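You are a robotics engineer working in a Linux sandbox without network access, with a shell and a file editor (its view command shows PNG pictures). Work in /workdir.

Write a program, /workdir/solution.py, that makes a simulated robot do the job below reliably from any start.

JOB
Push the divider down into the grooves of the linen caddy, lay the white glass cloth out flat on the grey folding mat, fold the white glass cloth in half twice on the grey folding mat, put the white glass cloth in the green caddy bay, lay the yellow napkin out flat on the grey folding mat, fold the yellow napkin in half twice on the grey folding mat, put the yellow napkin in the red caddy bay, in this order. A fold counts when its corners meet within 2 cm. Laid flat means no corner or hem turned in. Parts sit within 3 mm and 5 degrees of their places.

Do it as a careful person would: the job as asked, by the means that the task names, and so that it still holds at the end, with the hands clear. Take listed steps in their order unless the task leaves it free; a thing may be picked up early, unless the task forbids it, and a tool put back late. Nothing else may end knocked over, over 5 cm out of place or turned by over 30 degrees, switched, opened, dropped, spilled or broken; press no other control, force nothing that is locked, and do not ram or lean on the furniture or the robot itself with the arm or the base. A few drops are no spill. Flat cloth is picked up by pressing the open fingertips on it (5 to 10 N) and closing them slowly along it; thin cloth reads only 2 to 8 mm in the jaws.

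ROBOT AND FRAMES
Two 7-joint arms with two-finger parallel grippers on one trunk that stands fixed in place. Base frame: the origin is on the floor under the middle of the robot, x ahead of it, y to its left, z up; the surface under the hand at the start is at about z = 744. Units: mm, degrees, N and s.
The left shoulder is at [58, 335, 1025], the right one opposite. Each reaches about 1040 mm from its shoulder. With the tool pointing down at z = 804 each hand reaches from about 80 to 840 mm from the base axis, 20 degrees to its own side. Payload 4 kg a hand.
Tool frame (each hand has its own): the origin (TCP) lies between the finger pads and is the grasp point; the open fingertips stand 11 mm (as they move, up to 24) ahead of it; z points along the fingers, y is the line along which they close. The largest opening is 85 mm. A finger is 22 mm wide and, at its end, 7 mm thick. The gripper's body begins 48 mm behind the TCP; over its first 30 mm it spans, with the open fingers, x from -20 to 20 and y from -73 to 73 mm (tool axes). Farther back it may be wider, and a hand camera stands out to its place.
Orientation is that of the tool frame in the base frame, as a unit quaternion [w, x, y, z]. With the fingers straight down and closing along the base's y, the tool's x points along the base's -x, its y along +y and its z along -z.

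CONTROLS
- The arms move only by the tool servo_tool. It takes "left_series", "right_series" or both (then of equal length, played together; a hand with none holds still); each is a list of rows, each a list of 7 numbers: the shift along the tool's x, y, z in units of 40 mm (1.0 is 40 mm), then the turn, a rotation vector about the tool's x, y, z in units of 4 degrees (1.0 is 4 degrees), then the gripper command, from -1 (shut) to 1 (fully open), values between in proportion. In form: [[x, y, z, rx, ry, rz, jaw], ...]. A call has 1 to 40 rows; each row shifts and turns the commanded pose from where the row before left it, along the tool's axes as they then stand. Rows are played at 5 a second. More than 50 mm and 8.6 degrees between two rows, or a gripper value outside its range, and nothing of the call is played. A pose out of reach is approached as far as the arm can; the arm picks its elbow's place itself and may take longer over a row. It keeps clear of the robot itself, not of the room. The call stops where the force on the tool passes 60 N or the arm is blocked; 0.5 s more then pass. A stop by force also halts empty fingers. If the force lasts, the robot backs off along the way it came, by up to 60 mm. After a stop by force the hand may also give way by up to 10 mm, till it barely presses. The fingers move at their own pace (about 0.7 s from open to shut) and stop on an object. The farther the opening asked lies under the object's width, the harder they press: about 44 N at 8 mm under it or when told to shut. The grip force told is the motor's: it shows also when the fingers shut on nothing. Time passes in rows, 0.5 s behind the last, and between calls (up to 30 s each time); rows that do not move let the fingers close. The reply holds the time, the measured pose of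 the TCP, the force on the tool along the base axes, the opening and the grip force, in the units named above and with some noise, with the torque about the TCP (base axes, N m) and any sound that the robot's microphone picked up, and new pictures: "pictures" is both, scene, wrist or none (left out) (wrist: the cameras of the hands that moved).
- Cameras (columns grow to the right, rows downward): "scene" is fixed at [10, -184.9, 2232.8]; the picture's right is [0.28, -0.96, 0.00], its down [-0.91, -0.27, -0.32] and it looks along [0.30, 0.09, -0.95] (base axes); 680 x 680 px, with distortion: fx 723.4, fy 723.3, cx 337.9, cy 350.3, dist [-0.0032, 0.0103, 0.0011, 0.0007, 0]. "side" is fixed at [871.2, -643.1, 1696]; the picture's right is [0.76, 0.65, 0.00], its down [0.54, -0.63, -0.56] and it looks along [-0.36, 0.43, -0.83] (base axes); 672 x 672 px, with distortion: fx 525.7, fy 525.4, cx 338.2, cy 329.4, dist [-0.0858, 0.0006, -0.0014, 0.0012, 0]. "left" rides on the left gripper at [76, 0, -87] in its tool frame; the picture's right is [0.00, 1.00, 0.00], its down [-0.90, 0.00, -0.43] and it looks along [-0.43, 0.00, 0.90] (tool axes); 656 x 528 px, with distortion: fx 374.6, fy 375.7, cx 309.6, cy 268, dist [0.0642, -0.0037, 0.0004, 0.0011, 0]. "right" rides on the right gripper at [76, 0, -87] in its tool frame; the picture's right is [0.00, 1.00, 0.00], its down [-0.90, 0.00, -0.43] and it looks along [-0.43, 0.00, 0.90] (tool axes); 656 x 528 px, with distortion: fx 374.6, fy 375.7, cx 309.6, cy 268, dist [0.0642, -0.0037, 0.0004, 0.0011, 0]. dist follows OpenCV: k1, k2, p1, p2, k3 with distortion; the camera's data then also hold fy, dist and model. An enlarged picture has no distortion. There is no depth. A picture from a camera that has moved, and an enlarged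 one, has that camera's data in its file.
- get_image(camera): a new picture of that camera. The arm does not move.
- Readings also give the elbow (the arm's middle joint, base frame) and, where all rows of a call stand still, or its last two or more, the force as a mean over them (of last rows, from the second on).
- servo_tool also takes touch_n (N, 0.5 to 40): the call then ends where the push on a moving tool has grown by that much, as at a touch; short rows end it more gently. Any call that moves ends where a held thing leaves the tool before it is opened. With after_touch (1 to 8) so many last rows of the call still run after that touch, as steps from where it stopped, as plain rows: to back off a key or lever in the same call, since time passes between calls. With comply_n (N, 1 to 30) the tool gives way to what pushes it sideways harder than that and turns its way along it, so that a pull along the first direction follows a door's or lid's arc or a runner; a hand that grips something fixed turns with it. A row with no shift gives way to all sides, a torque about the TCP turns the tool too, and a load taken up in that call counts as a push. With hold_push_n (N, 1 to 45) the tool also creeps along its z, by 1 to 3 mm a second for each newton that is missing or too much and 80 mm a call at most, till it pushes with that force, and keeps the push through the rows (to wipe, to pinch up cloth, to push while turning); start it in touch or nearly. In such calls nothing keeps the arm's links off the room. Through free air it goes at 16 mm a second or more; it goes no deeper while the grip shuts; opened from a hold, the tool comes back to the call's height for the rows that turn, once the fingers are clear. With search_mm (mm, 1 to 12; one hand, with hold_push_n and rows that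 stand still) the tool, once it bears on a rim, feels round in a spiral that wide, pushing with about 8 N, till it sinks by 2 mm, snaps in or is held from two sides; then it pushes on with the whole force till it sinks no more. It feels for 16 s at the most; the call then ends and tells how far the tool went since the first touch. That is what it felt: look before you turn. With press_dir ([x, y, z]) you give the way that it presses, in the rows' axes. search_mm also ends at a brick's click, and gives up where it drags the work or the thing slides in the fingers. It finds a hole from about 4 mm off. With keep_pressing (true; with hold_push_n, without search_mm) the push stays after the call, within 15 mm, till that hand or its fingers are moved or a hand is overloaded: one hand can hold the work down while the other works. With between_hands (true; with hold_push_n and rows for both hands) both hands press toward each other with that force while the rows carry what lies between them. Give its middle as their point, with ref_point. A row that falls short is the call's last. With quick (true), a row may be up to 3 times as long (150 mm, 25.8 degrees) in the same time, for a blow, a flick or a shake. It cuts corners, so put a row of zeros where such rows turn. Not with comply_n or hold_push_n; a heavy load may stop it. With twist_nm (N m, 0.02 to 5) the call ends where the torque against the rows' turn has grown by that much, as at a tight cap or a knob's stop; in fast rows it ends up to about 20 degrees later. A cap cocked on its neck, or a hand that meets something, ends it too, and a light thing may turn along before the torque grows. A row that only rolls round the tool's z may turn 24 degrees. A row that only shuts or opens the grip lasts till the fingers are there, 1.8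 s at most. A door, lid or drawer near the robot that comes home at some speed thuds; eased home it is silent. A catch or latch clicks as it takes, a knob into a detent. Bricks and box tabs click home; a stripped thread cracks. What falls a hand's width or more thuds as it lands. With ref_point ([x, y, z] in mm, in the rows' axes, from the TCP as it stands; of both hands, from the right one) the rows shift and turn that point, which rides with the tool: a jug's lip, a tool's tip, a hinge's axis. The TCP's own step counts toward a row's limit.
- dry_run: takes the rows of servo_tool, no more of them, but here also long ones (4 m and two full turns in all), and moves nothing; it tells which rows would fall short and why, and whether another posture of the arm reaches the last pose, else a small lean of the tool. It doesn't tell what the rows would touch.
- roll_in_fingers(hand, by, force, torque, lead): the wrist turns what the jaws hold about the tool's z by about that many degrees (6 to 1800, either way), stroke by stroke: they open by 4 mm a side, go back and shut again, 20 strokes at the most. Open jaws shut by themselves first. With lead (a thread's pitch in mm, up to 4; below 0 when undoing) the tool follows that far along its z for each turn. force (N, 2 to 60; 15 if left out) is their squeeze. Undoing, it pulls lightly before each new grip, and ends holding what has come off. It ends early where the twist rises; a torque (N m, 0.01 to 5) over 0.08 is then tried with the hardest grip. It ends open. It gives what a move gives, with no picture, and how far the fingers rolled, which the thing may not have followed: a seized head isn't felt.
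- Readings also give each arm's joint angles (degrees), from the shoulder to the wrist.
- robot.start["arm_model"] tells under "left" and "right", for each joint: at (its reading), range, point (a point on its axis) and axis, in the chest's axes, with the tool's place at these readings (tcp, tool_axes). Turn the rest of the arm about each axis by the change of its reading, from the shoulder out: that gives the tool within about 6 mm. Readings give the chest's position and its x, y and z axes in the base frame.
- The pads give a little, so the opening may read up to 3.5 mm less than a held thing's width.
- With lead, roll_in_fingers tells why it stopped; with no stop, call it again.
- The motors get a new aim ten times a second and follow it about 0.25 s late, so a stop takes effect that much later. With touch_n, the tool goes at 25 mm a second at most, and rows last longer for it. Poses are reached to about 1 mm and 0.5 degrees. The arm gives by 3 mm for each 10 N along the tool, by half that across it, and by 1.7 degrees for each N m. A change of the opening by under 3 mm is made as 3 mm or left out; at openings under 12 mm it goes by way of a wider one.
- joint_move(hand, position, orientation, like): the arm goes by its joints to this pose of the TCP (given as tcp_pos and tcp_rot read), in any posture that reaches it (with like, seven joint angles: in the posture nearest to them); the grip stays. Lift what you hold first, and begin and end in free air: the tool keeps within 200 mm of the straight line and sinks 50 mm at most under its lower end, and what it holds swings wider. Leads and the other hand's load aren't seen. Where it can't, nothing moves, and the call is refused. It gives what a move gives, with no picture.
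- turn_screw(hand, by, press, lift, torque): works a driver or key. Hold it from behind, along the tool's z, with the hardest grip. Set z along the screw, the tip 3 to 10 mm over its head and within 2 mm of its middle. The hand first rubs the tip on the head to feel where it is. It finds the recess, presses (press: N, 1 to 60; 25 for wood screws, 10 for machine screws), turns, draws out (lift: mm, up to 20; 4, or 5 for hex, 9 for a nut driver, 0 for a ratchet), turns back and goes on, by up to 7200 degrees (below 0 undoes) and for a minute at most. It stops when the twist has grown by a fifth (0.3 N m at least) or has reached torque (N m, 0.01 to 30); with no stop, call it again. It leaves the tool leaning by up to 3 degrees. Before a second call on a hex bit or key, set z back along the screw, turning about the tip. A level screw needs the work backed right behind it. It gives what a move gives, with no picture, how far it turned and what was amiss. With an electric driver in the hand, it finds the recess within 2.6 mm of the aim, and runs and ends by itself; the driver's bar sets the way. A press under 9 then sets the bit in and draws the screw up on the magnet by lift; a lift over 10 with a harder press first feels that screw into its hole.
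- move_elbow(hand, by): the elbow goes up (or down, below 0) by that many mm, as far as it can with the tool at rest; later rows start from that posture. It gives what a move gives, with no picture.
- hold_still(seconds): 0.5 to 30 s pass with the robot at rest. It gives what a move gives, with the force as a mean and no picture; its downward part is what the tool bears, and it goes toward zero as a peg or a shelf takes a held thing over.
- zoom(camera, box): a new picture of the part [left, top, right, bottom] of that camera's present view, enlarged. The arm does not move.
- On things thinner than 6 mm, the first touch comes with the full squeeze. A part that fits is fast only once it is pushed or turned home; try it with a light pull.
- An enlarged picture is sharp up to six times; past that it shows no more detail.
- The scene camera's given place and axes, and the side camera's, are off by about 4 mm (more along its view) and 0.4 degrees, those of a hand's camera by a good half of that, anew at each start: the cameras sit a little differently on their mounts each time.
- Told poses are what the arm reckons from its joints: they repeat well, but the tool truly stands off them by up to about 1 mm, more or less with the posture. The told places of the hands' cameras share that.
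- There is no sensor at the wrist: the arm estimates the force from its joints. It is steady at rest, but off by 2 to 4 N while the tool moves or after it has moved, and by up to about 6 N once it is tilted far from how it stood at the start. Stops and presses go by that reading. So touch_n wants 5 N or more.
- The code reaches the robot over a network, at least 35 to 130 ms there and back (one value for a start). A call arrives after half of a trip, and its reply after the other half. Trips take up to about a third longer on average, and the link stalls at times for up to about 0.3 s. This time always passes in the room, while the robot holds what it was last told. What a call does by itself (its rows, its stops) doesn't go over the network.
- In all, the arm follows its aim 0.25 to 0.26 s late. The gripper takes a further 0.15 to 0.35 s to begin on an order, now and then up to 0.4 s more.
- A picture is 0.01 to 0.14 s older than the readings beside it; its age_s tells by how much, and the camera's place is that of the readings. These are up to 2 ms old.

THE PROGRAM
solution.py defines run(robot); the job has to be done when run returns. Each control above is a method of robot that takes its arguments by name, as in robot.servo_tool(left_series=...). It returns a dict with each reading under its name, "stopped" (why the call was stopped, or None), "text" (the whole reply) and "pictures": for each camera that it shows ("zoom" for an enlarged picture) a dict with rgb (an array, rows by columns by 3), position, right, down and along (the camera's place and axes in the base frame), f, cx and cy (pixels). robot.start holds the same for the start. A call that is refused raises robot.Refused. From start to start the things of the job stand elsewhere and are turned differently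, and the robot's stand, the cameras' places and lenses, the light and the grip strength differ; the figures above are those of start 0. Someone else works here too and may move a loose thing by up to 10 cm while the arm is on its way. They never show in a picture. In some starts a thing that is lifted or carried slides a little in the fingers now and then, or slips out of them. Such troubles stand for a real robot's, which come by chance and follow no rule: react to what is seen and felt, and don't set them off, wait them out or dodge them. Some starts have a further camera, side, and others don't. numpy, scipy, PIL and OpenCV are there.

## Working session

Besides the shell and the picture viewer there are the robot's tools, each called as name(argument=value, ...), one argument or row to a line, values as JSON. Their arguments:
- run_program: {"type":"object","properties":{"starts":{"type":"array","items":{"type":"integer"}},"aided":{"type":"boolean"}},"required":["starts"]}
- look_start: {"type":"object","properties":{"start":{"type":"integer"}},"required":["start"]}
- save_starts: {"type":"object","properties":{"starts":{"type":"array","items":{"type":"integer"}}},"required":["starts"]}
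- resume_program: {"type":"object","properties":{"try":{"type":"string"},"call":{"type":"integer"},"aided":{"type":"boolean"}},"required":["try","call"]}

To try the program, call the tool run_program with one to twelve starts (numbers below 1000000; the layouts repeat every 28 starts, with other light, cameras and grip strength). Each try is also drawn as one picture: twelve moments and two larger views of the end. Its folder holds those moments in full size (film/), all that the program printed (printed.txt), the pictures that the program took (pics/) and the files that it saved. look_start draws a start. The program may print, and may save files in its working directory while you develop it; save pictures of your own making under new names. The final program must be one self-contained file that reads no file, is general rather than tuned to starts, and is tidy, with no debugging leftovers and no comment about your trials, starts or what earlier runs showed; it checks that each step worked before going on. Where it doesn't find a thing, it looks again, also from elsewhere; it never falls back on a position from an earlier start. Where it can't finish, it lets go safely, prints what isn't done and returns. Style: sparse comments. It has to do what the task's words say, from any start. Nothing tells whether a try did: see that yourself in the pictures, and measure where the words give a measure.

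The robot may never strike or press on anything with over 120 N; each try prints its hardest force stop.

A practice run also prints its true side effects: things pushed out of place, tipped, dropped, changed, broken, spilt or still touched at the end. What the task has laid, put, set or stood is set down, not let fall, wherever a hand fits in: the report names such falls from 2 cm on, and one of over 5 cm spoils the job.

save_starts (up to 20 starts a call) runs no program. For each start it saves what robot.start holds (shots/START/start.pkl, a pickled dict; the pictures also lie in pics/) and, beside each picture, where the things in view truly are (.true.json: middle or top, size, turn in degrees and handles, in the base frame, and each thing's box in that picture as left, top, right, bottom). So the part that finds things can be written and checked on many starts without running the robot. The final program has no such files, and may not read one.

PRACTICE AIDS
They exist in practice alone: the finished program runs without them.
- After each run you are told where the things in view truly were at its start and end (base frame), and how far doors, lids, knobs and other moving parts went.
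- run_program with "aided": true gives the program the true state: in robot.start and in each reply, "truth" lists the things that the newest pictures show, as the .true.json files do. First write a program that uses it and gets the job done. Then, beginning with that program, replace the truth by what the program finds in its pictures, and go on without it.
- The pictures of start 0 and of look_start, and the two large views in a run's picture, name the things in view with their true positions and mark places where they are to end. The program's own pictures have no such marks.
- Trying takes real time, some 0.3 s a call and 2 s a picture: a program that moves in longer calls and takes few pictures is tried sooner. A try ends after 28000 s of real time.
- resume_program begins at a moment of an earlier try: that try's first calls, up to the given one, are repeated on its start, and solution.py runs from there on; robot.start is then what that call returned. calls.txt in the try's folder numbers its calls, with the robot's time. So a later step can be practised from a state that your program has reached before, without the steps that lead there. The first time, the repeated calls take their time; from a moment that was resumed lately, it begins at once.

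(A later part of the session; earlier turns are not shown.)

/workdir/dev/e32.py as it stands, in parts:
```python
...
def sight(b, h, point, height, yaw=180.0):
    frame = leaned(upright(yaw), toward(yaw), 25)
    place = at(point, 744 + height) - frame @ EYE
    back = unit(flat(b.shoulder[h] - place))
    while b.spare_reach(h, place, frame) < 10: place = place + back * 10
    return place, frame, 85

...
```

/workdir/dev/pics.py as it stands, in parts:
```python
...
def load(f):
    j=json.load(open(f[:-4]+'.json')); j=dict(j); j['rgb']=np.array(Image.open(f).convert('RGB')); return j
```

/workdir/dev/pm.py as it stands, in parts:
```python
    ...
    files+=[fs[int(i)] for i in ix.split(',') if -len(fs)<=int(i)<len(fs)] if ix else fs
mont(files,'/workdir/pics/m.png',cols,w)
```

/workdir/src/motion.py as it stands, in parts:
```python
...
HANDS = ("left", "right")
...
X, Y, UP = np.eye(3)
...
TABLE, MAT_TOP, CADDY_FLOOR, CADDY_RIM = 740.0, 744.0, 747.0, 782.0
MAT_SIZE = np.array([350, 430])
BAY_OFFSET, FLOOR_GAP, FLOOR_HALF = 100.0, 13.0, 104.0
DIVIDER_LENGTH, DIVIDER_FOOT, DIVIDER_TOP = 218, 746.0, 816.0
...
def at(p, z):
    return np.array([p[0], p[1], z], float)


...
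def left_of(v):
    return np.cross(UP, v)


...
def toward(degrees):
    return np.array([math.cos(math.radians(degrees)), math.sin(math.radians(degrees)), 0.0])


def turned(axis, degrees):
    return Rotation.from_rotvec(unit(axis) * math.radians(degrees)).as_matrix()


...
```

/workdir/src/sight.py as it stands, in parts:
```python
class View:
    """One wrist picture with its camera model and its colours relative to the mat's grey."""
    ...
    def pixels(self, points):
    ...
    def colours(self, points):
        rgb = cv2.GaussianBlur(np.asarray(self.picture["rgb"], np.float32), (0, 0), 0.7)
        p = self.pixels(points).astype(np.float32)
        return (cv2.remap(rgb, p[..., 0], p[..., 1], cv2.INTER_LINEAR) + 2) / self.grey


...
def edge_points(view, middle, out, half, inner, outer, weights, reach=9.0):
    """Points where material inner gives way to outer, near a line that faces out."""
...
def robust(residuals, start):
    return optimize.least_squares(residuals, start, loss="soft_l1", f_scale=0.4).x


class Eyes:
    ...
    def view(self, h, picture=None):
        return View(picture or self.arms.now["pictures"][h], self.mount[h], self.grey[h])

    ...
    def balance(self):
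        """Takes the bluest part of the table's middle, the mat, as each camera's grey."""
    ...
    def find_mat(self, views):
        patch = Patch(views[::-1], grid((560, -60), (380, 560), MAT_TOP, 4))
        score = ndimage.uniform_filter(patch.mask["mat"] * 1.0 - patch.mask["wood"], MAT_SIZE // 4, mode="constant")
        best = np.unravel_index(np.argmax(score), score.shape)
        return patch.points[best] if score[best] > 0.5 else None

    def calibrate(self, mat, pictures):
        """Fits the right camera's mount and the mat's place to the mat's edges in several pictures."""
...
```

```bash
cd /workdir; cat src/sight.py; cat dev/t1.py
```

```text
class View:
    """One wrist picture with its camera model and its colours relative to the mat's grey."""

    def __init__(self, picture, mount, grey):
        axes = np.array([picture["right"], picture["down"], picture["along"]], float)
        self.picture = picture
        self.eye = np.array(picture["position"], float) + mount[:3] @ axes
        self.axes = Rotation.from_rotvec(mount[3:], degrees=True).as_matrix() @ axes
        self.f = np.array([picture["f"], picture.get("fy", picture["f"])], float)
        self.centre = np.array([picture["cx"], picture["cy"]], float)
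        self.dist = np.array(picture.get("dist", [0] * 5), float)
        self.grey = grey

    def slopes(self, points):
        q = (np.asarray(points, float) - self.eye) @ self.axes.T
        return np.clip(q[..., :2] / np.maximum(q[..., 2:], 1e-3), -1.5, 1.5)

    def pixels(self, points):
        x, y = np.moveaxis(self.slopes(points), -1, 0)
        k1, k2, p1, p2, k3 = self.dist
        r = x * x + y * y
        gain = 1 + r * (k1 + r * (k2 + r * k3))
        u = x * gain + 2 * p1 * x * y + p2 * (r + 2 * x * x)
        v = y * gain + 2 * p2 * x * y + p1 * (r + 2 * y * y)
        return np.stack([u, v], -1) * self.f + self.centre

    def shows(self, points):
        x, y = np.moveaxis(self.slopes(points), -1, 0)
        p = self.pixels(points)
        size = np.array(np.shape(self.picture["rgb"])[1::-1])
        fingers = (y > 0.11) & (abs(x) > 0.28) | (y > 0.58)
        return np.all((p > 1) & (p < size - 2), -1) & ~fingers

    def colours(self, points):
        rgb = cv2.GaussianBlur(np.asarray(self.picture["rgb"], np.float32), (0, 0), 0.7)
        p = self.pixels(points).astype(np.float32)
        return (cv2.remap(rgb, p[..., 0], p[..., 1], cv2.INTER_LINEAR) + 2) / self.grey


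class Patch:
    """What one or more views show at an array of points, sorted into materials."""

    def __init__(self, views, points):
        self.points = points
        self.rgb = np.ones(points.shape)
        self.seen = np.zeros(points.shape[:2], bool)
        for view in views:
            fresh = view.shows(points) & ~self.seen
            self.rgb[fresh] = view.colours(points)[fresh]
            self.seen |= fresh
        self.logs = np.log(self.rgb)
        r, g, b = np.moveaxis(self.logs, -1, 0)
        red, blue, self.warmth = r - g, b - g, r - b
        self.pallor = self.warmth + 0.12 * g
        kinds = {
            "mat": (self.pallor < 0.15) & (g > -1.2),
            "white": (self.pallor >= 0.15) & (self.warmth < 0.37) & (red > -0.15) & (g > -0.3),
            "yellow": (blue < -0.72) & (red > 0) & (red < 0.45) & (g > -0.5),
            "green": red < -0.25,
            "red": (red > 0.8) & (blue > -0.45),
            "wood": (self.warmth > 0.37) & (blue > -0.7) & (red > 0) & (red < 0.5),
            "any": True,
            "divider": (self.warmth > 0.72) & (red > 0.33) & (red < 0.8) & (g < -0.25),
        }
        self.mask = {kind: mask & self.seen for kind, mask in kinds.items()}

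    def blob(self, kind, among=True):
        mask = ndimage.binary_opening(self.mask[kind] & among, np.ones((3, 3)))
        labels, count = ndimage.label(mask)
        if not count:
            return mask
        return ndimage.binary_fill_holes(labels == 1 + np.argmax(np.bincount(labels.ravel())[1:]))


def grid(middle, half, z, step, way=X):
    """Points on a level; rows advance along way, columns to its left."""
    s, t = (np.arange(-h, h + step / 2, step) for h in half)
    return at(middle, z) + s[:, None, None] * way + t[None, :, None] * left_of(way)


def edge_points(view, middle, out, half, inner, outer, weights, reach=9.0):
    """Points where material inner gives way to outer, near a line that faces out."""
    step = 0.25
    along = np.arange(-half, half + 1, 2.0)
    across = np.arange(-reach - 4, reach + 4, step)
    patch = Patch([view], middle + along[:, None, None] * left_of(out) + across[None, :, None] * out)
    slope = ndimage.gaussian_filter(patch.rgb @ weights, (1.5, 3), order=(0, 1))
    found = []
    for i in range(2, len(along) - 2, 3):
        j = 16 + int(np.argmax(slope[i, 16:-16]))
        if patch.mask[inner][i, j - 12] and patch.mask[outer][i, j + 12]:
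            found.append(patch.points[i, j])
    return np.array(found).reshape(-1, 3)


def robust(residuals, start):
    return optimize.least_squares(residuals, start, loss="soft_l1", f_scale=0.4).x


class Eyes:
    def __init__(self, arms):
        self.arms = arms
        self.mount = {h: np.zeros(6) for h in HANDS}
        self.grey = {h: np.ones(3) for h in HANDS}

    def view(self, h, picture=None):
        return View(picture or self.arms.now["pictures"][h], self.mount[h], self.grey[h])

    def vantage(self, h, point, height, yaw=180.0):
        """A pose whose camera looks straight down on the point, or as near as the arm gets."""
        frame = leaned(upright(yaw), toward(yaw), 25)
        place = at(point, MAT_TOP + height) - frame @ CAMERA
        back = unit(flat(self.arms.shoulder[h] - place))
        while self.arms.spare_reach(h, place, frame) < 10 and norm(flat(place - self.arms.shoulder[h])) > 200:
            place = place + back * 10
        return place, frame, OPEN

    def look(self, h, point, height, yaw=180.0):
        self.arms.travel({h: self.vantage(h, point, height, yaw)}, pictures="wrist")
        return self.view(h)

    def survey(self, middle=(560.0, 0.0)):
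        self.arms.travel({h: self.vantage(h, at(middle, 0) + SIDE[h] * 330 * Y, 600) for h in HANDS},
                         pictures="wrist")
        return [self.view(h) for h in HANDS]

    def balance(self):
        """Takes the bluest part of the table's middle, the mat, as each camera's grey."""
        for h in HANDS:
            self.grey[h] = np.ones(3)
            patch = Patch([self.view(h)], grid((580, -80), (190, 280), MAT_TOP, 4))
            warmth = ndimage.uniform_filter(patch.warmth, 5)[patch.seen]
            self.grey[h] = np.median(patch.rgb[patch.seen][warmth < np.percentile(warmth, 20)], 0)
        return [self.view(h) for h in HANDS]

    def find_mat(self, views):
        patch = Patch(views[::-1], grid((560, -60), (380, 560), MAT_TOP, 4))
        score = ndimage.uniform_filter(patch.mask["mat"] * 1.0 - patch.mask["wood"], MAT_SIZE // 4, mode="constant")
        best = np.unravel_index(np.argmax(score), score.shape)
        return patch.points[best] if score[best] > 0.5 else None

    def calibrate(self, mat, pictures):
        """Fits the right camera's mount and the mat's place to the mat's edges in several pictures."""
        sides = [(sign * axis, MAT_SIZE[i] / 2, MAT_SIZE[1 - i] / 2) for i, axis in enumerate((X, Y)) for sign in (1, -1)]
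        marks = []
        for picture in pictures:
            view = self.view("right", picture)
            for out, distance, half in sides:
                points = edge_points(view, mat + out * distance, out, half - 12, "mat", "wood", (1, 0, -1), 14)
                marks.append((picture, np.c_[view.slopes(points), np.ones(len(points))], out, distance))
        if sum(len(mark[1]) for mark in marks) < 120:
            return None

        def residuals(p):
            parts = [p[3:6] / 2.5, p[6:] / 0.25]
            for picture, slopes, out, distance in marks:
                view = View(picture, p[3:], None)
                rays = slopes @ view.axes
                points = view.eye + rays * (MAT_TOP - view.eye[2]) / rays[:, 2:]
                parts.append((points - at(p, 0)) @ turned(UP, p[2]) @ out - distance)
            return np.concatenate(parts)

        fit = robust(residuals, np.r_[mat[:2], np.zeros(7)])
        self.mount["right"] = fit[3:]
        return at(fit, MAT_TOP)


class Caddy:
    """Its middle, the line of its grooves and the way from its middle to the green bay."""

    def __init__(self, middle, to_green):
        self.middle = at(middle, CADDY_FLOOR)
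        self.to_green = unit(flat(to_green))
        self.line = left_of(self.to_green)

    def bay(self, colour):
        return self.middle + self.to_green * BAY_OFFSET * (1 if colour == "green" else -1)

    @classmethod
    def spot(cls, views, around):
        patch = Patch(views, grid(around, (330, 330), CADDY_FLOOR, 3))
        green, red = (patch.points[patch.blob(colour)] for colour in ("green", "red"))
        if min(len(green), len(red)) * 9 < 15000:
            return None
        both = np.r_[green, red][:, :2].astype(np.float32)
        middle, _, angle = cv2.minAreaRect(both)
        ways = [toward(angle + 90 * k) for k in range(4)]
        return cls(middle, max(ways, key=lambda way: way @ (green.mean(0) - red.mean(0))))

    def refined(self, view):
        """Fits the pose to the borders of the two coloured floors."""
        fit = self
        for reach in (12.0, 3.0):
            marks = []
            for colour, sign, weights in (("green", 1, (1, -1, 0)), ("red", -1, (-0.3, 1, 0))):
                inward = -sign * fit.to_green
                sides = [(fit.middle - inward * FLOOR_GAP, inward, 90, -FLOOR_GAP)]
                sides += [(fit.bay(colour) + s * fit.line * FLOOR_HALF, s * fit.line, 65, FLOOR_HALF) for s in (1, -1)]
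                for middle, out, half, distance in sides:
                    marks.append((edge_points(view, middle, out, half, colour, "any", weights, reach), out, distance))
            if min(len(marks[i][0]) + len(marks[i + 3][0]) for i in range(3)) < 8:
                return None
            x, y, turn = robust(lambda p: np.concatenate(
                [(points - at(p, 0)) @ turned(UP, p[2]) @ out - distance for points, out, distance in marks]),
                np.r_[fit.middle[:2], 0])
            fit = Caddy((x, y), turned(UP, turn) @ fit.to_green)
        return fit


def spot_divider(views, around):
    """Rough middle and direction of the standing divider, from views that show its face."""
    for view in views:
        patch = Patch([view], grid(around, (140, 300), 786, 2))
        points = patch.points[patch.blob("divider")]
        if len(points) > 100:
            way = unit(at(np.linalg.svd(flat_rows(points - points.mean(0)), full_matrices=False)[2][0], 0))
            spread = (points - points.mean(0)) @ way
            if 170 < np.ptp(spread) < 270:
                return points.mean(0) + way * (spread.min() + spread.max()) / 2, way * np.sign(way[1])
    return None


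def trace_divider(view, middle, way):
    """Middle and direction of the divider from above, where it shows as a dark stripe."""
    along = np.arange(-150.0, 151.0)
    height = np.interp(abs(along), DIVIDER_SHOULDERS, DIVIDER_HEIGHTS)

    def contrast(middle, way, half):
        points = grid(middle, (150, half), 0, 1.0, way) + UP * height[:, None, None]
        logs = Patch([view], points).logs
        band = ndimage.uniform_filter1d(logs, 7, axis=1)
        sides = [np.linalg.norm(np.maximum(np.roll(band, s, 1) - band, 0), axis=-1) for s in (9, -9)]
        return np.minimum(*sides).clip(0, 0.5)[:, 12:-12]

    for turns, half in ((np.arange(-10, 10.1, 1.0), 45), (np.arange(-1, 1.1, 0.2), 18)):
        scores = np.array([contrast(middle, turned(UP, t) @ way, half)[55:-55].mean(0) for t in turns])
        i, j = np.unravel_index(np.argmax(scores), scores.shape)
        way = turned(UP, turns[i]) @ way
        middle = middle + left_of(way) * (j - half + 12)
        stripe = contrast(middle, way, 13).max(1).clip(0, 0.3)
        middle = middle + way * along[np.argmax(ndimage.uniform_filter1d(stripe, DIVIDER_LENGTH + 1, mode="constant"))]
    return (middle, way) if scores.max() > 0.15 else None
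import sys,pickle,glob,time
exec(open('/workdir/src/motion.py').read()); exec(open('/workdir/src/sight.py').read())
np.set_printoptions(precision=1,suppress=True,linewidth=200)
def find(T,n): return [v for k,v in T.items() if n in k][0]
class A: now={'pictures':{}}
for f in sorted(glob.glob('/workdir/runs/038_*/data.pkl')):
    out,T=pickle.load(open(f,'rb')); P={(t,c):p for t,c,p in out}; t0=time.time()
    e=Eyes(A); A.now['pictures']={h:P['survey',h] for h in HANDS}
    views=e.balance(); m0=e.find_mat(views); M=np.array(find(T,'mat')['top'])
    pics=[P['mat%d'%y,'right'] for y in (180,90,270)]
    m=e.calibrate(m0,pics); print(f[-12:-9],'mat',m0-M,m-M,'mount',e.mount['right'][:3],np.round(e.mount['right'][3:]*10,1))
    K=find(T,'linen'); c0=Caddy.spot([e.view('right',P['survey','right'])],m+np.array([40,-400,0])); v=e.view('right',P['caddy','right']); c=c0.refined(v)
    an=lambda a,b:round((a-b+90)%180-90,2)
    print('   caddy',(c0.middle-K['centre'])[:2],an(heading(c0.line),K['yaw']),(c.middle-K['centre'])[:2],an(heading(c.line),K['yaw']),(c.bay('green')-find(T,'green')['top']))
    for col,sg,w in (("green", 1, (1, -1, 0)), ("red", -1, (-0.3, 1, 0))):
        p=edge_points(v,c.middle+sg*c.to_green*13,-sg*c.to_green,90,col,'any',w,5); q=[edge_points(v,c.bay(col)+s*c.line*104,s*c.line,65,col,'any',w,5) for s in(1,-1)]
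        print('     ',col,len(p),np.median((p-c.middle)@c.to_green).round(2),[(len(x),float(np.median((x-c.middle)@c.line).round(2))) for x in q if len(x)])
    D=find(T,'divider'); d=spot_divider([e.view('right',p) for p in pics[::-1]],m+X*240)
    if d is None: print('   no divider'); continue
    r=trace_divider(e.view('right',P['divider','right']),*d)
    print('   divider',(d[0]-D['centre'])[:2],an(heading(d[1]),D['yaw']),r and ((r[0]-D['centre'])[:2],an(heading(r[1]),D['yaw'])),round(time.time()-t0,1))
```

```bash
cd /workdir; sed -i 's/100.0, 13.0, 104.0/100.0, 13.1, 101.1/' src/motion.py; python3 dev/t1.py; cat dev/e32.py; ls runs/038_*336/ runs/038_*336/pics
```

```text
336 mat [5. 1. 0.] [ 0.8 -0.9  0. ] mount [ 2.3  0.4 -0.7] [ 2.6 -0.6 -9.2]
   caddy [-1.2 -1.9] -1.42 [-1. -2.] -1.26 [-1.2 -3.7  0. ]
      green 29 13.25 [(21, 101.25), (21, -101.25)]
      red 29 -13.25 [(6, 101.0), (6, -101.0)]
   divider [-3.4 -7.4] -2.52 (array([-5.4,  5.8]), -3.32) 0.8
337 mat [ 5. -1.  0.] [-1.5  0.4  0. ] mount [-0.7  3.5  2.1] [1.1 1.6 0.1]

import pickle
EYE = np.array([76.0, 0.0, -87.0])
def sight(b, h, point, height, yaw=180.0):
    frame = leaned(upright(yaw), toward(yaw), 25)
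    place = at(point, 744 + height) - frame @ EYE
    back = unit(flat(b.shoulder[h] - place))
    while b.spare_reach(h, place, frame) < 10: place = place + back * 10
    return place, frame, 85

def run(robot):
    b = Arms(robot); out = []
    def keep(tag, cams):
        for c in cams: out.append((tag, c, b.now['pictures'][c]))
    b.unwind()
    b.move({h: sight(b, h, (560, SIDE[h] * 330), 600) for h in HANDS}, pictures='wrist'); keep('survey', HANDS)
    mat = np.array(thing(b, 'mat')['top'])
    for yaw in (180, 90, 270):
        b.move({'right': sight(b, 'right', mat + toward(yaw) * 50, 400, yaw)}, pictures='wrist'); keep('mat%d' % yaw, ['right'])
    D = thing(b, 'divider'); p = np.array(D['centre'])
    g = sight(b, 'right', p + toward(270) * 60, 330, 270)
    b.move({'right': g}, pictures='wrist'); keep('divider', ['right']); log(I(b.place('right') - g[0]))
    K = thing(b, 'linen'); p = np.array(K['centre']); yaw = (K['yaw'] + 90 - 130) % 180 + 130
    g = sight(b, 'right', p + toward(yaw) * 30, 330, yaw)
    b.move({'right': g}, pictures='wrist'); keep('caddy', ['right']); log(yaw, I(b.place('right') - g[0]))
    if startno() % 28 < 2:
        v = View(b.now['pictures']['right'])
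        for s in (1, -1):
            c = v.pixels(at(p + toward(K['yaw']) * 107 * s, 770)); b.call('zoom', camera='right', box=[int(c[0] - 50), int(c[1] - 50), int(c[0] + 50), int(c[1] + 50)])
    thing(b, 'x')
    pickle.dump((out, SEEN), open('data.pkl', 'wb'))
runs/038_start336/:
calls.txt
data.pkl
film
film.png
log.txt
pics
printed.txt
solution.py

runs/038_start336/pics:
000_left.json
000_left.png
000_right.json
000_right.png
000_scene.json
000_scene.png
000_side.json
000_side.png
005_left.json
005_left.png
005_right.json
005_right.png
006_right.json
006_right.png
007_right.json
007_right.png
009_right.json
009_right.png
011_right.json
011_right.png
012_right.json
012_right.png
014_zoom.json
014_zoom.png
015_zoom.json
015_zoom.pngTraceback (most recent call last):
  File "/workdir/dev/t1.py", line 12, in <module>
    K=find(T,'linen'); c0=Caddy.spot([e.view('right',P['survey','right'])],m+np.array([40,-400,0])); v=e.view('right',P['caddy','right']); c=c0.refined(v)
                                                                                                                                             ^^^^^^^^^^
AttributeError: 'NoneType' object has no attribute 'refined'
```

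```bash
cd /workdir; cat > dev/t2.py <<'E'
import sys,pickle,glob,time
exec(open('/workdir/src/motion.py').read()); exec(open('/workdir/src/sight.py').read())
np.set_printoptions(precision=1,suppress=True,linewidth=200)
def find(T,n): return [v for k,v in T.items() if n in k][0]
class A: now={'pictures':{}}
for f in sorted(glob.glob('/workdir/runs/038_*/data.pkl')):
    out,T=pickle.load(open(f,'rb')); P={(t,c):p for t,c,p in out}; t0=time.time()
    e=Eyes(A); A.now['pictures']={h:P['survey',h] for h in HANDS}
    views=e.balance(); M=np.array(find(T,'mat')['top']); print(f[-12:-9],{k:v for k,v in find(T,'mat').items() if k in('top','yaw','size')})
    sides = [(sign * axis, MAT_SIZE[i] / 2, MAT_SIZE[1 - i] / 2) for i, axis in enumerate((X, Y)) for sign in (1, -1)]
    ims=[]
    for y in (180,90,270):
        v=e.view('right',P['mat%d'%y,'right']); im=np.array(v.picture['rgb']).copy(); s=''
        for o,d,half in sides:
            p=edge_points(v,M+o*d,o,half-12,'mat','wood',(1,0,-1),14)
            if len(p)>3:
                r=(p-M)@o-d; t=(p-M)@left_of(o); k=np.polyfit(t,r,1); s+=' | n%d %.1f %.2fdeg sd%.1f'%(len(p),k[1],math.degrees(k[0]),np.std(r-np.polyval(k,t)))
            else: s+=' | -'
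            for q in v.pixels(p): cv2.circle(im,(int(q[0]),int(q[1])),1,(255,0,0),-1)
        print('  ',y,s); ims.append(im)
    if '336' in f: cv2.imwrite('/workdir/pics/m.png',np.hstack(ims)[...,::-1])
E
python3 dev/t2.py
```

```text
336 {'top': [535.0, -45.0, 744.0], 'size': [430.0, 350.0], 'yaw': -90.0}
   180  | n64 3.4 0.01deg sd0.1 | n37 -3.0 -0.15deg sd0.1 | - | n44 -3.2 0.10deg sd0.1
   90  | n45 3.6 -0.21deg sd0.1 | n44 -4.0 0.02deg sd0.1 | - | n54 2.8 -0.04deg sd0.1
   270  | n45 -3.3 0.02deg sd0.1 | n44 2.4 -0.16deg sd0.1 | - | n37 -1.7 0.04deg sd0.1
337 {'top': [535.0, -195.0, 744.0], 'size': [430.0, 350.0], 'yaw': -90.0}
   180  | n67 4.2 -0.15deg sd0.1 | n38 -2.1 0.03deg sd0.1 | n13 -0.5 0.01deg sd0.1 | n43 3.3 0.01deg sd0.1
   90  | n50 -2.4 -0.19deg sd0.1 | n50 4.6 -0.14deg sd0.1 | n6 -2.0 -0.34deg sd0.1 | -
   270  | n50 1.5 -0.10deg sd0.1 | n50 0.2 -0.17deg sd0.1 | - | n38 -4.2 -0.09deg sd0.1
339 {'top': [585.0, -95.0, 744.0], 'size': [430.0, 350.0], 'yaw': -90.0}
   180  | n67 2.8 -0.00deg sd0.1 | n37 -4.1 -0.05deg sd0.1 | - | n43 -0.7 0.13deg sd0.1
   90  | n46 -0.1 -0.02deg sd0.1 | n45 -1.9 0.27deg sd0.1 | - | n54 4.8 0.14deg sd0.1
   270  | n50 -0.5 0.29deg sd0.1 | n50 -1.7 0.14deg sd0.1 | - | n37 -2.3 0.26deg sd0.1
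342 {'top': [485.0, -95.0, 744.0], 'size': [430.0, 350.0], 'yaw': -90.0}
   180  | n67 1.0 -0.25deg sd0.1 | n37 -2.1 -0.23deg sd0.1 | n8 -0.4 -0.14deg sd0.1 | n43 -0.7 -0.20deg sd0.1
   90  | n50 -0.6 -0.25deg sd0.1 | n50 -0.3 -0.17deg sd0.1 | - | n49 0.9 -0.33deg sd0.1
   270  | n49 -0.6 -0.12deg sd0.1 | n48 -0.5 -0.23deg sd0.1 | n8 2.0 0.00deg sd0.0 | n37 -2.8 -0.21deg sd0.1
344 {'top': [435.0, -195.0, 744.0], 'size': [430.0, 350.0], 'yaw': -90.0}
   180  | n66 1.3 0.03deg sd0.1 | n37 -1.1 -0.04deg sd0.1 | n12 1.2 4.96deg sd3.3 | n43 0.4 0.08deg sd0.1
   90  | n50 1.0 -0.06deg sd0.1 | n49 -1.2 0.07deg sd0.1 | n12 -1.3 -0.08deg sd0.1 | n54 1.3 -0.03deg sd0.1
   270  | n47 0.4 0.18deg sd0.1 | n50 -1.2 0.05deg sd0.1 | n13 -1.7 1.06deg sd3.3 | n37 0.2 0.09deg sd0.1
354 {'top': [585.0, 5.0, 744.0], 'size': [430.0, 350.0], 'yaw': -90.0}
   180  | n63 6.6 0.15deg sd0.1 | n36 -3.6 0.08deg sd0.1 | - | n43 2.7 0.27deg sd0.1
   90  | n38 4.5 0.00deg sd0.1 | n67 -1.6 0.17deg sd0.2 | - | n54 5.4 0.23deg sd0.1
   270  | n45 2.5 0.21deg sd0.1 | n50 -0.3 0.07deg sd0.1 | - | n37 -0.5 0.12deg sd0.1
```

View /workdir/pics/m.png

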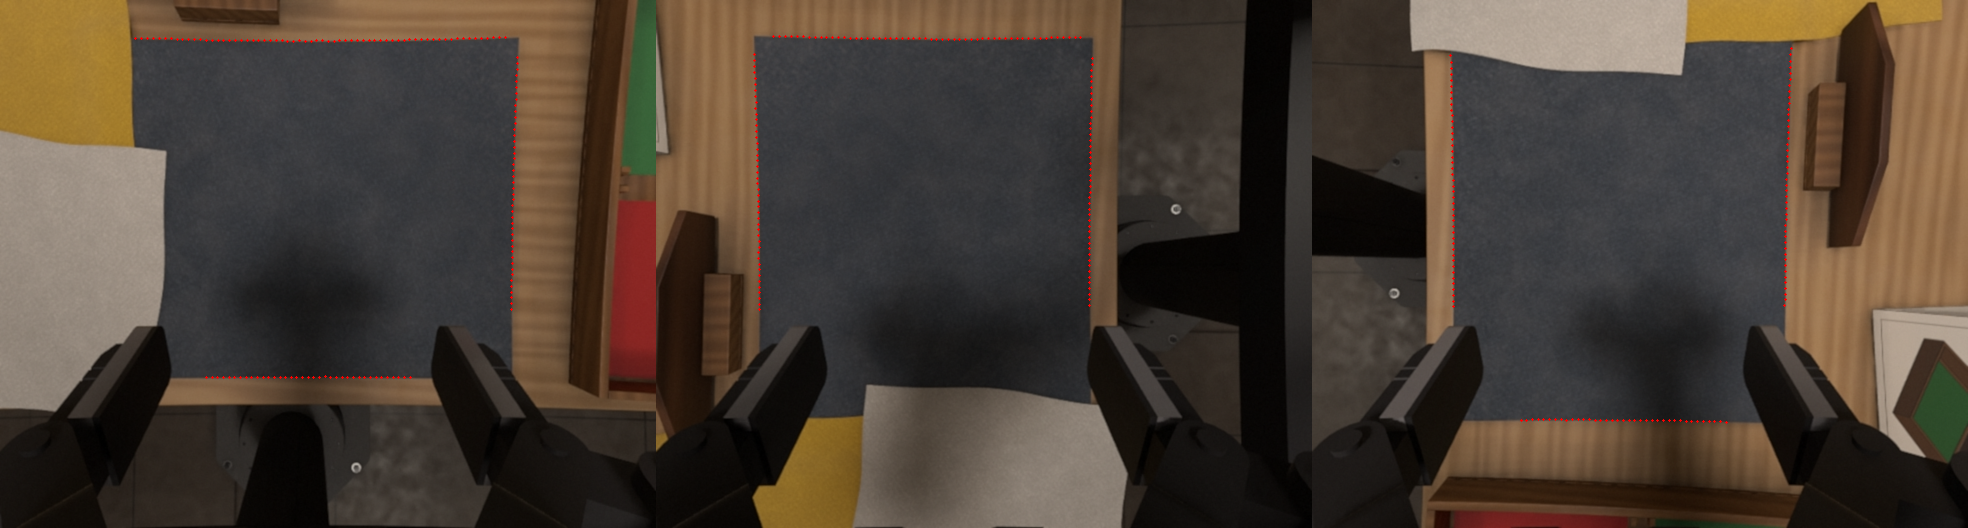

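```bash
cd /workdir; python3 - <<'E'
s=open('src/sight.py').read()
old=s[s.index("                marks.append((picture, np.c_"):s.index("class Caddy")]
new='''                if len(points) > 20:
                    marks.append((picture, np.c_[view.slopes(points), np.ones(len(points))], out, distance))
        if len(marks) < 6:
            return None

        def residuals(p):
            parts = [p[3:6] / 4, p[6:] / (0.4, 0.4, 0.02)]
            for picture, slopes, out, distance in marks:
                view = View(picture, p[3:], None)
                rays = slopes @ view.axes
                points = view.eye + rays * (MAT_TOP - view.eye[2]) / rays[:, 2:]
                parts.append(((points - at(p, 0)) @ turned(UP, p[2]) @ out - distance) * (2 / len(rays)) ** 0.5)
            return np.concatenate(parts)

        fit = robust(residuals, np.r_[mat[:2], np.zeros(7)])
        self.mount["right"] = fit[3:]
        return at(fit, MAT_TOP)


'''
s=s.replace(old,new).replace("< 15000:","< 6000:")
open('src/sight.py','w').write(s)
E
python3 dev/t1.py | grep -v -E '^      (green|red)'
```

```text
336 mat [5. 1. 0.] [ 0.6 -0.6  0. ] mount [ 2.7  1.2 -0.5] [ 1.4 -0.8 -0. ]
   caddy [ 1.6 -1.7] -0.49 [-1.2 -2. ] -0.33 [-1.2 -2.1  0. ]
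   divider [-4.9 -4.9] -1.64 (array([-6.2,  6.2]), -2.44) 0.8
337 mat [ 5. -1.  0.] [-1.5  0.3  0. ] mount [-0.9  2.9  2. ] [1.9 1.4 0. ]
   caddy [50.2  5.1] -0.29 [51.3  6. ] -0.16 [51.8  5.8  0. ]
   divider [-6.9 -1.3] -3.34 (array([ 3.8, -1.1]), 2.06) 0.8
339 mat [ 3. -1.  0.] [ 0.7 -1.8  0. ] mount [-0.4  1.3 -2.4] [ 2.4 -1.   0. ]
   caddy [-1.4 -3.6] -0.09 [-0.6 -2.1] 0.1 [-0.7 -1.7  0. ]
   divider [-3.1 -2.9] -2.11 (array([-10.6, -19.1]), -1.31) 0.6
342 mat [-1. -1.  0.] [-0.1  0.3  0. ] mount [ 0.2  1.1 -1.2] [ 0.9  0.4 -0. ]
   caddy [ 1. -1.] 0.59 [0.6 0.4] 0.29 [-0.1  0.6  0. ]
   divider [-5.5 -0.5] 0.46 (array([-5.7,  0.5]), -1.94) 0.7
344 mat [ 1. -1.  0.] [ 0.9 -0.8  0. ] mount [ 0.2 -0.2 -0.3] [ 0.8 -0.  -0. ]
numpy/_core/fromnumeric.py:3860: RuntimeWarning: Mean of empty slice.
  return _methods._mean(a, axis=axis, dtype=dtype,
numpy/_core/_methods.py:144: RuntimeWarning: invalid value encountered in scalar divide
  ret = ret.dtype.type(ret / rcount)
Traceback (most recent call last):
  File "/workdir/dev/t1.py", line 12, in <module>
    K=find(T,'linen'); c0=Caddy.spot([e.view('right',P['survey','right'])],m+np.array([40,-400,0])); v=e.view('right',P['caddy','right']); c=c0.refined(v)
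                                                                                                                                             ^^^^^^^^^^
AttributeError: 'NoneType' object has no attribute 'refined'
```

```bash
cd /workdir; cat dev/dbg.py; cat > dev/t3.py <<'E'
import sys,pickle,glob,time
exec(open('/workdir/src/motion.py').read()); exec(open('/workdir/src/sight.py').read())
def find(T,n): return [v for k,v in T.items() if n in k][0]
ims=[]
for s,tag in ((337,'survey'),(337,'caddy'),(344,'survey'),(336,'divider'),(337,'divider'),(339,'divider')):
    out,T=pickle.load(open('/workdir/runs/038_start%d/data.pkl'%s,'rb')); P={(t,c):p for t,c,p in out}
    v=View(P[tag,'right'],np.zeros(6),1); im=np.array(v.picture['rgb']).copy()
    D=find(T,'divider'); K=find(T,'linen')
    pts=[at(D['centre'],z)+toward(D['yaw'])*a for a,z in((-109,746),(-109,788),(-45,816),(45,816),(109,788),(109,746))]+[at(K['centre'],747)]
    for q in v.pixels(np.array(pts)): cv2.circle(im,(int(q[0]),int(q[1])),2,(0,255,255),-1)
    ims.append(im)
    if s==337 and tag=='caddy': print(K,D,list(T))
cv2.imwrite('/workdir/pics/m.png',np.vstack([np.hstack(ims[:3]),np.hstack(ims[3:])])[...,::-1])
E
python3 dev/t3.py
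```

```text
import os, re, time
T0 = time.time()
def log(*a):
    with open('log.txt', 'a') as f: print('[%d]' % (time.time() - T0), *a, file=f)
def I(v): return np.round(np.array(v, float)).astype(int).tolist()
def startno():
    return int(re.search(r'start(\d+)', os.getcwd()).group(1))
SEEN = {}
def thing(b, name):
    for t in b.now.get('truth', []): SEEN[t['name']] = t
    for n, t in SEEN.items():
        if name in n: return t
def corners(b, name): return np.array(thing(b, name)['own_corners'])
def state(b, name, tag=''):
    t = thing(b, name); log(tag, I(t['own_corners']), t['top_z'], t['lies_open'], 't', b.now['clock'])
def grips(b): return [(b.width(h), b.now[h + '_finger_force']) for h in HANDS]
def variant():
    import fcntl, json
    with open('/workdir/dev/queue.txt', 'r+') as f:
        fcntl.flock(f, fcntl.LOCK_EX); L = f.read().splitlines(); f.seek(0); f.truncate(); f.write('\n'.join(L[1:]))
    log('VARIANT', L[0]); return eval('dict(' + L[0] + ')')
def resumed(robot):
    if 'arm_model' not in robot.start:
        import pickle; s = pickle.load(open('/workdir/shots/0/start.pkl', 'rb'))
        for k in ('arm_model', 'chest position'): robot.start.setdefault(k, s[k])
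    return Arms(robot)
def peek(b, p, half=170, cam='side'):
    import json
    if cam not in b.robot.start['pictures']: cam = 'scene'
    v = View(b.robot.start['pictures'][cam])
    c = v.pixels(np.array(p, float)); r = half * v.f[0] / norm(p - v.eye)
    b.call('zoom', camera=cam, box=[int(max(0, c[0] - r)), int(max(0, c[1] - r)), int(min(670, c[0] + r)), int(min(670, c[1] + r))])
def aim(b, h, target, way, dist=260, down=40):
    # point the wrist camera at target from direction `way` (level, from target to camera)
    d = -(unit(way) * math.cos(math.radians(down)) + UP * math.sin(math.radians(down)))
    right = unit(np.cross(d, UP)); dn = np.cross(d, right)
    cam = np.array([[0, 1, 0], [-.9, 0, -.43], [-.43, 0, .9]]); cam /= np.linalg.norm(cam, axis=1)[:, None]
    F = np.array([right, dn, d]).T @ cam
    u, _, vt = np.linalg.svd(F); F = u @ vt
    return (np.array(target) - d * dist - F @ np.array([76, 0, -87.]), F, 85)
{'name': 'linen caddy', 'centre': [565.0, -583.0, 761.0], 'size': [236.0, 406.0, 42.0], 'yaw': -84.0, 'tilt': 0, 'foot_top_z': [740.0, 782.0]} {'name': 'divider', 'centre': [782.0, -137.0, 781.0], 'size': [218.0, 8.0, 70.0], 'yaw': -112.0, 'tilt': 0, 'foot_top_z': [746.0, 816.0]} ['linen caddy', 'divider', 'white glass cloth', 'grey folding mat', 'green caddy bay', 'yellow napkin', 'red caddy bay', 'slotted rest', 'leaflet']
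```

View /workdir/pics/m.png

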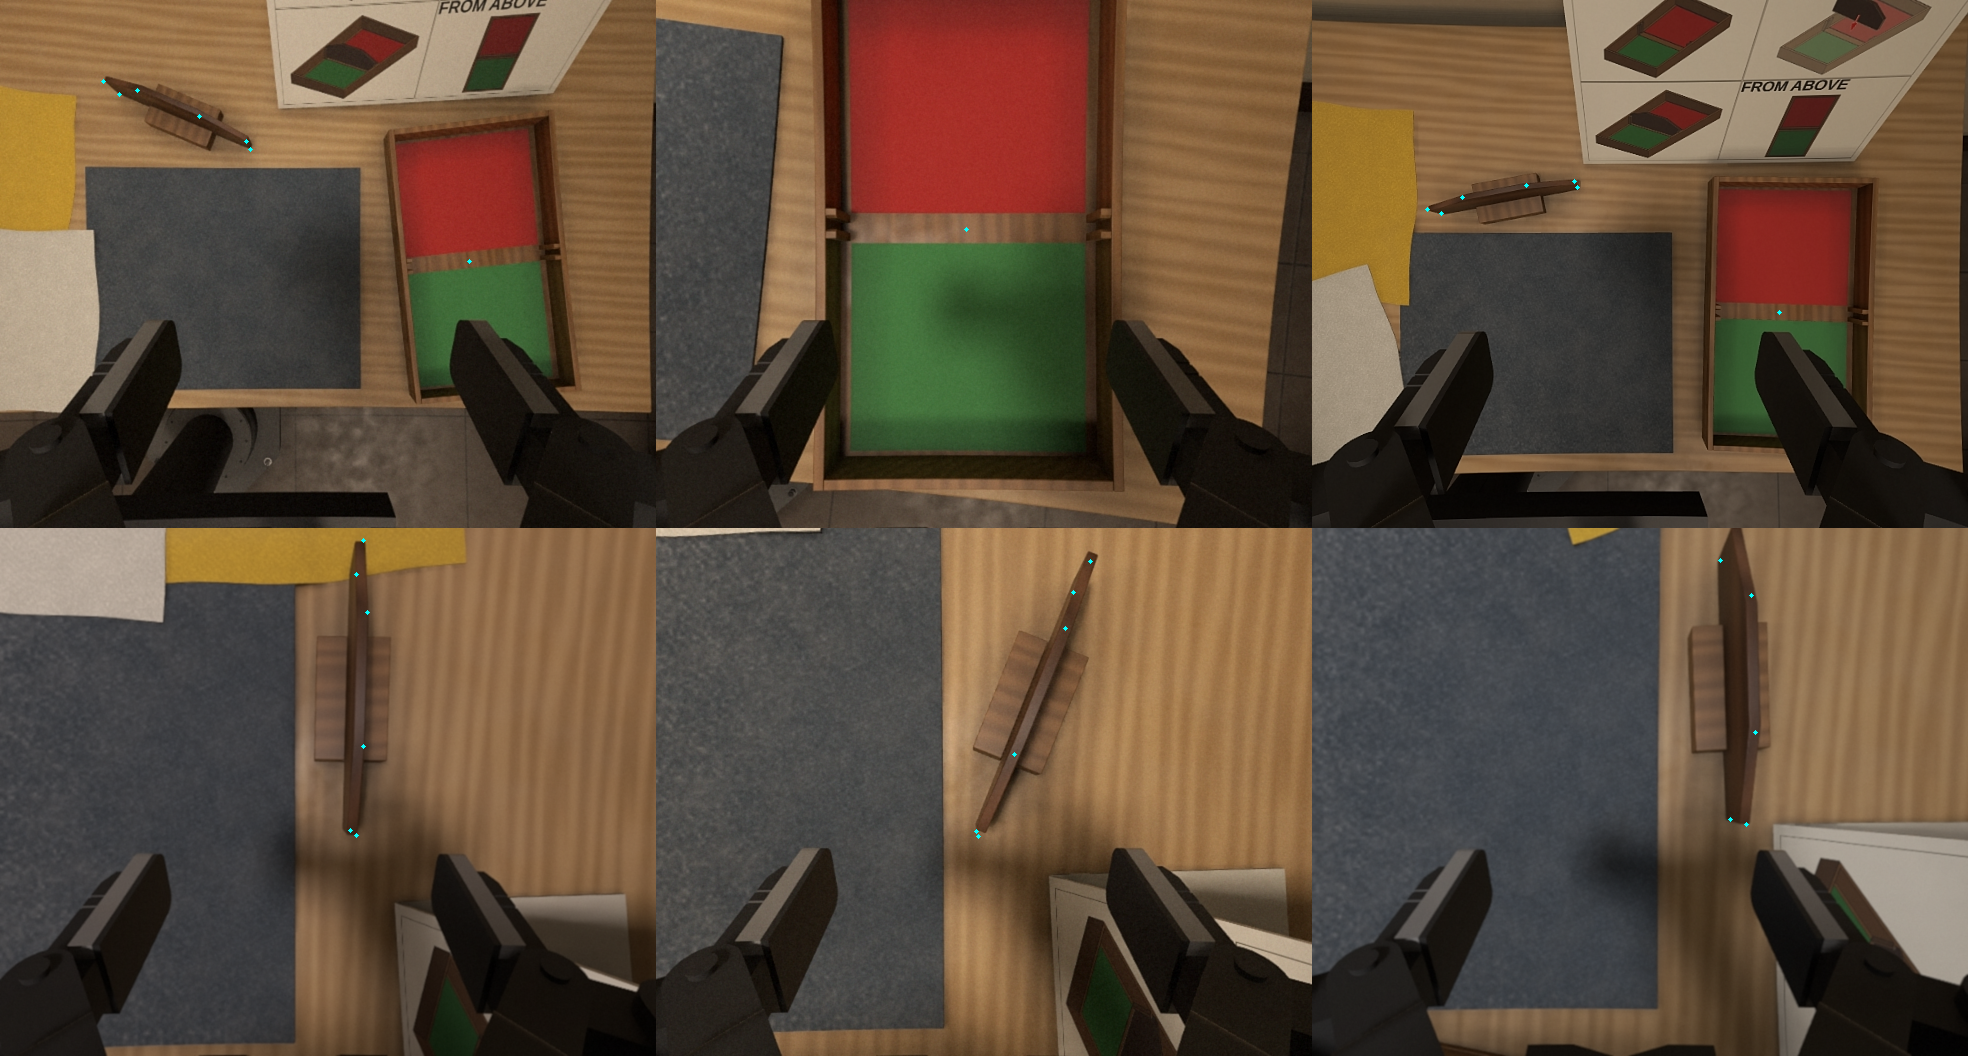

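```bash
cd /workdir; cat > dev/t3.py <<'E'
import sys,pickle,glob,time
exec(open('/workdir/src/motion.py').read()); exec(open('/workdir/src/sight.py').read())
def find(T,n): return [v for k,v in T.items() if n in k][0]
class A: now={'pictures':{}}
ims=[]
for s in (336,342,344):
    out,T=pickle.load(open('/workdir/runs/038_start%d/data.pkl'%s,'rb')); P={(t,c):p for t,c,p in out}
    e=Eyes(A); A.now['pictures']={h:P['survey',h] for h in HANDS}
    views=e.balance(); m0=e.find_mat(views); m=e.calibrate(m0,[P['mat%d'%y,'right'] for y in (180,90,270)])
    D=find(T,'divider'); w=toward(D['yaw']); n=left_of(w); n=n*-np.sign(n[0]); row=[]
    for tag in('mat90','mat270'):
        v=e.view('right',P[tag,'right'])
        pts=at(D['centre'],0)+n*4+np.arange(835,725,-1/3)[:,None,None]*UP+np.arange(-130,130,1/3)[None,:,None]*w
        im=np.clip(v.colours(pts)*v.grey*1.8,0,255).astype(np.uint8).copy()
        for z in(746,788,816): im[int((835-z)*3),::6]=(0,255,255)
        for a in(-109,-45,45,109): im[::6,int((a+130)*3)]=(0,255,255)
        row.append(im)
    ims.append(np.hstack(row))
cv2.imwrite('/workdir/pics/m.png',np.vstack(ims)[...,::-1])
E
python3 dev/t3.py
```

```text
(no output)
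```

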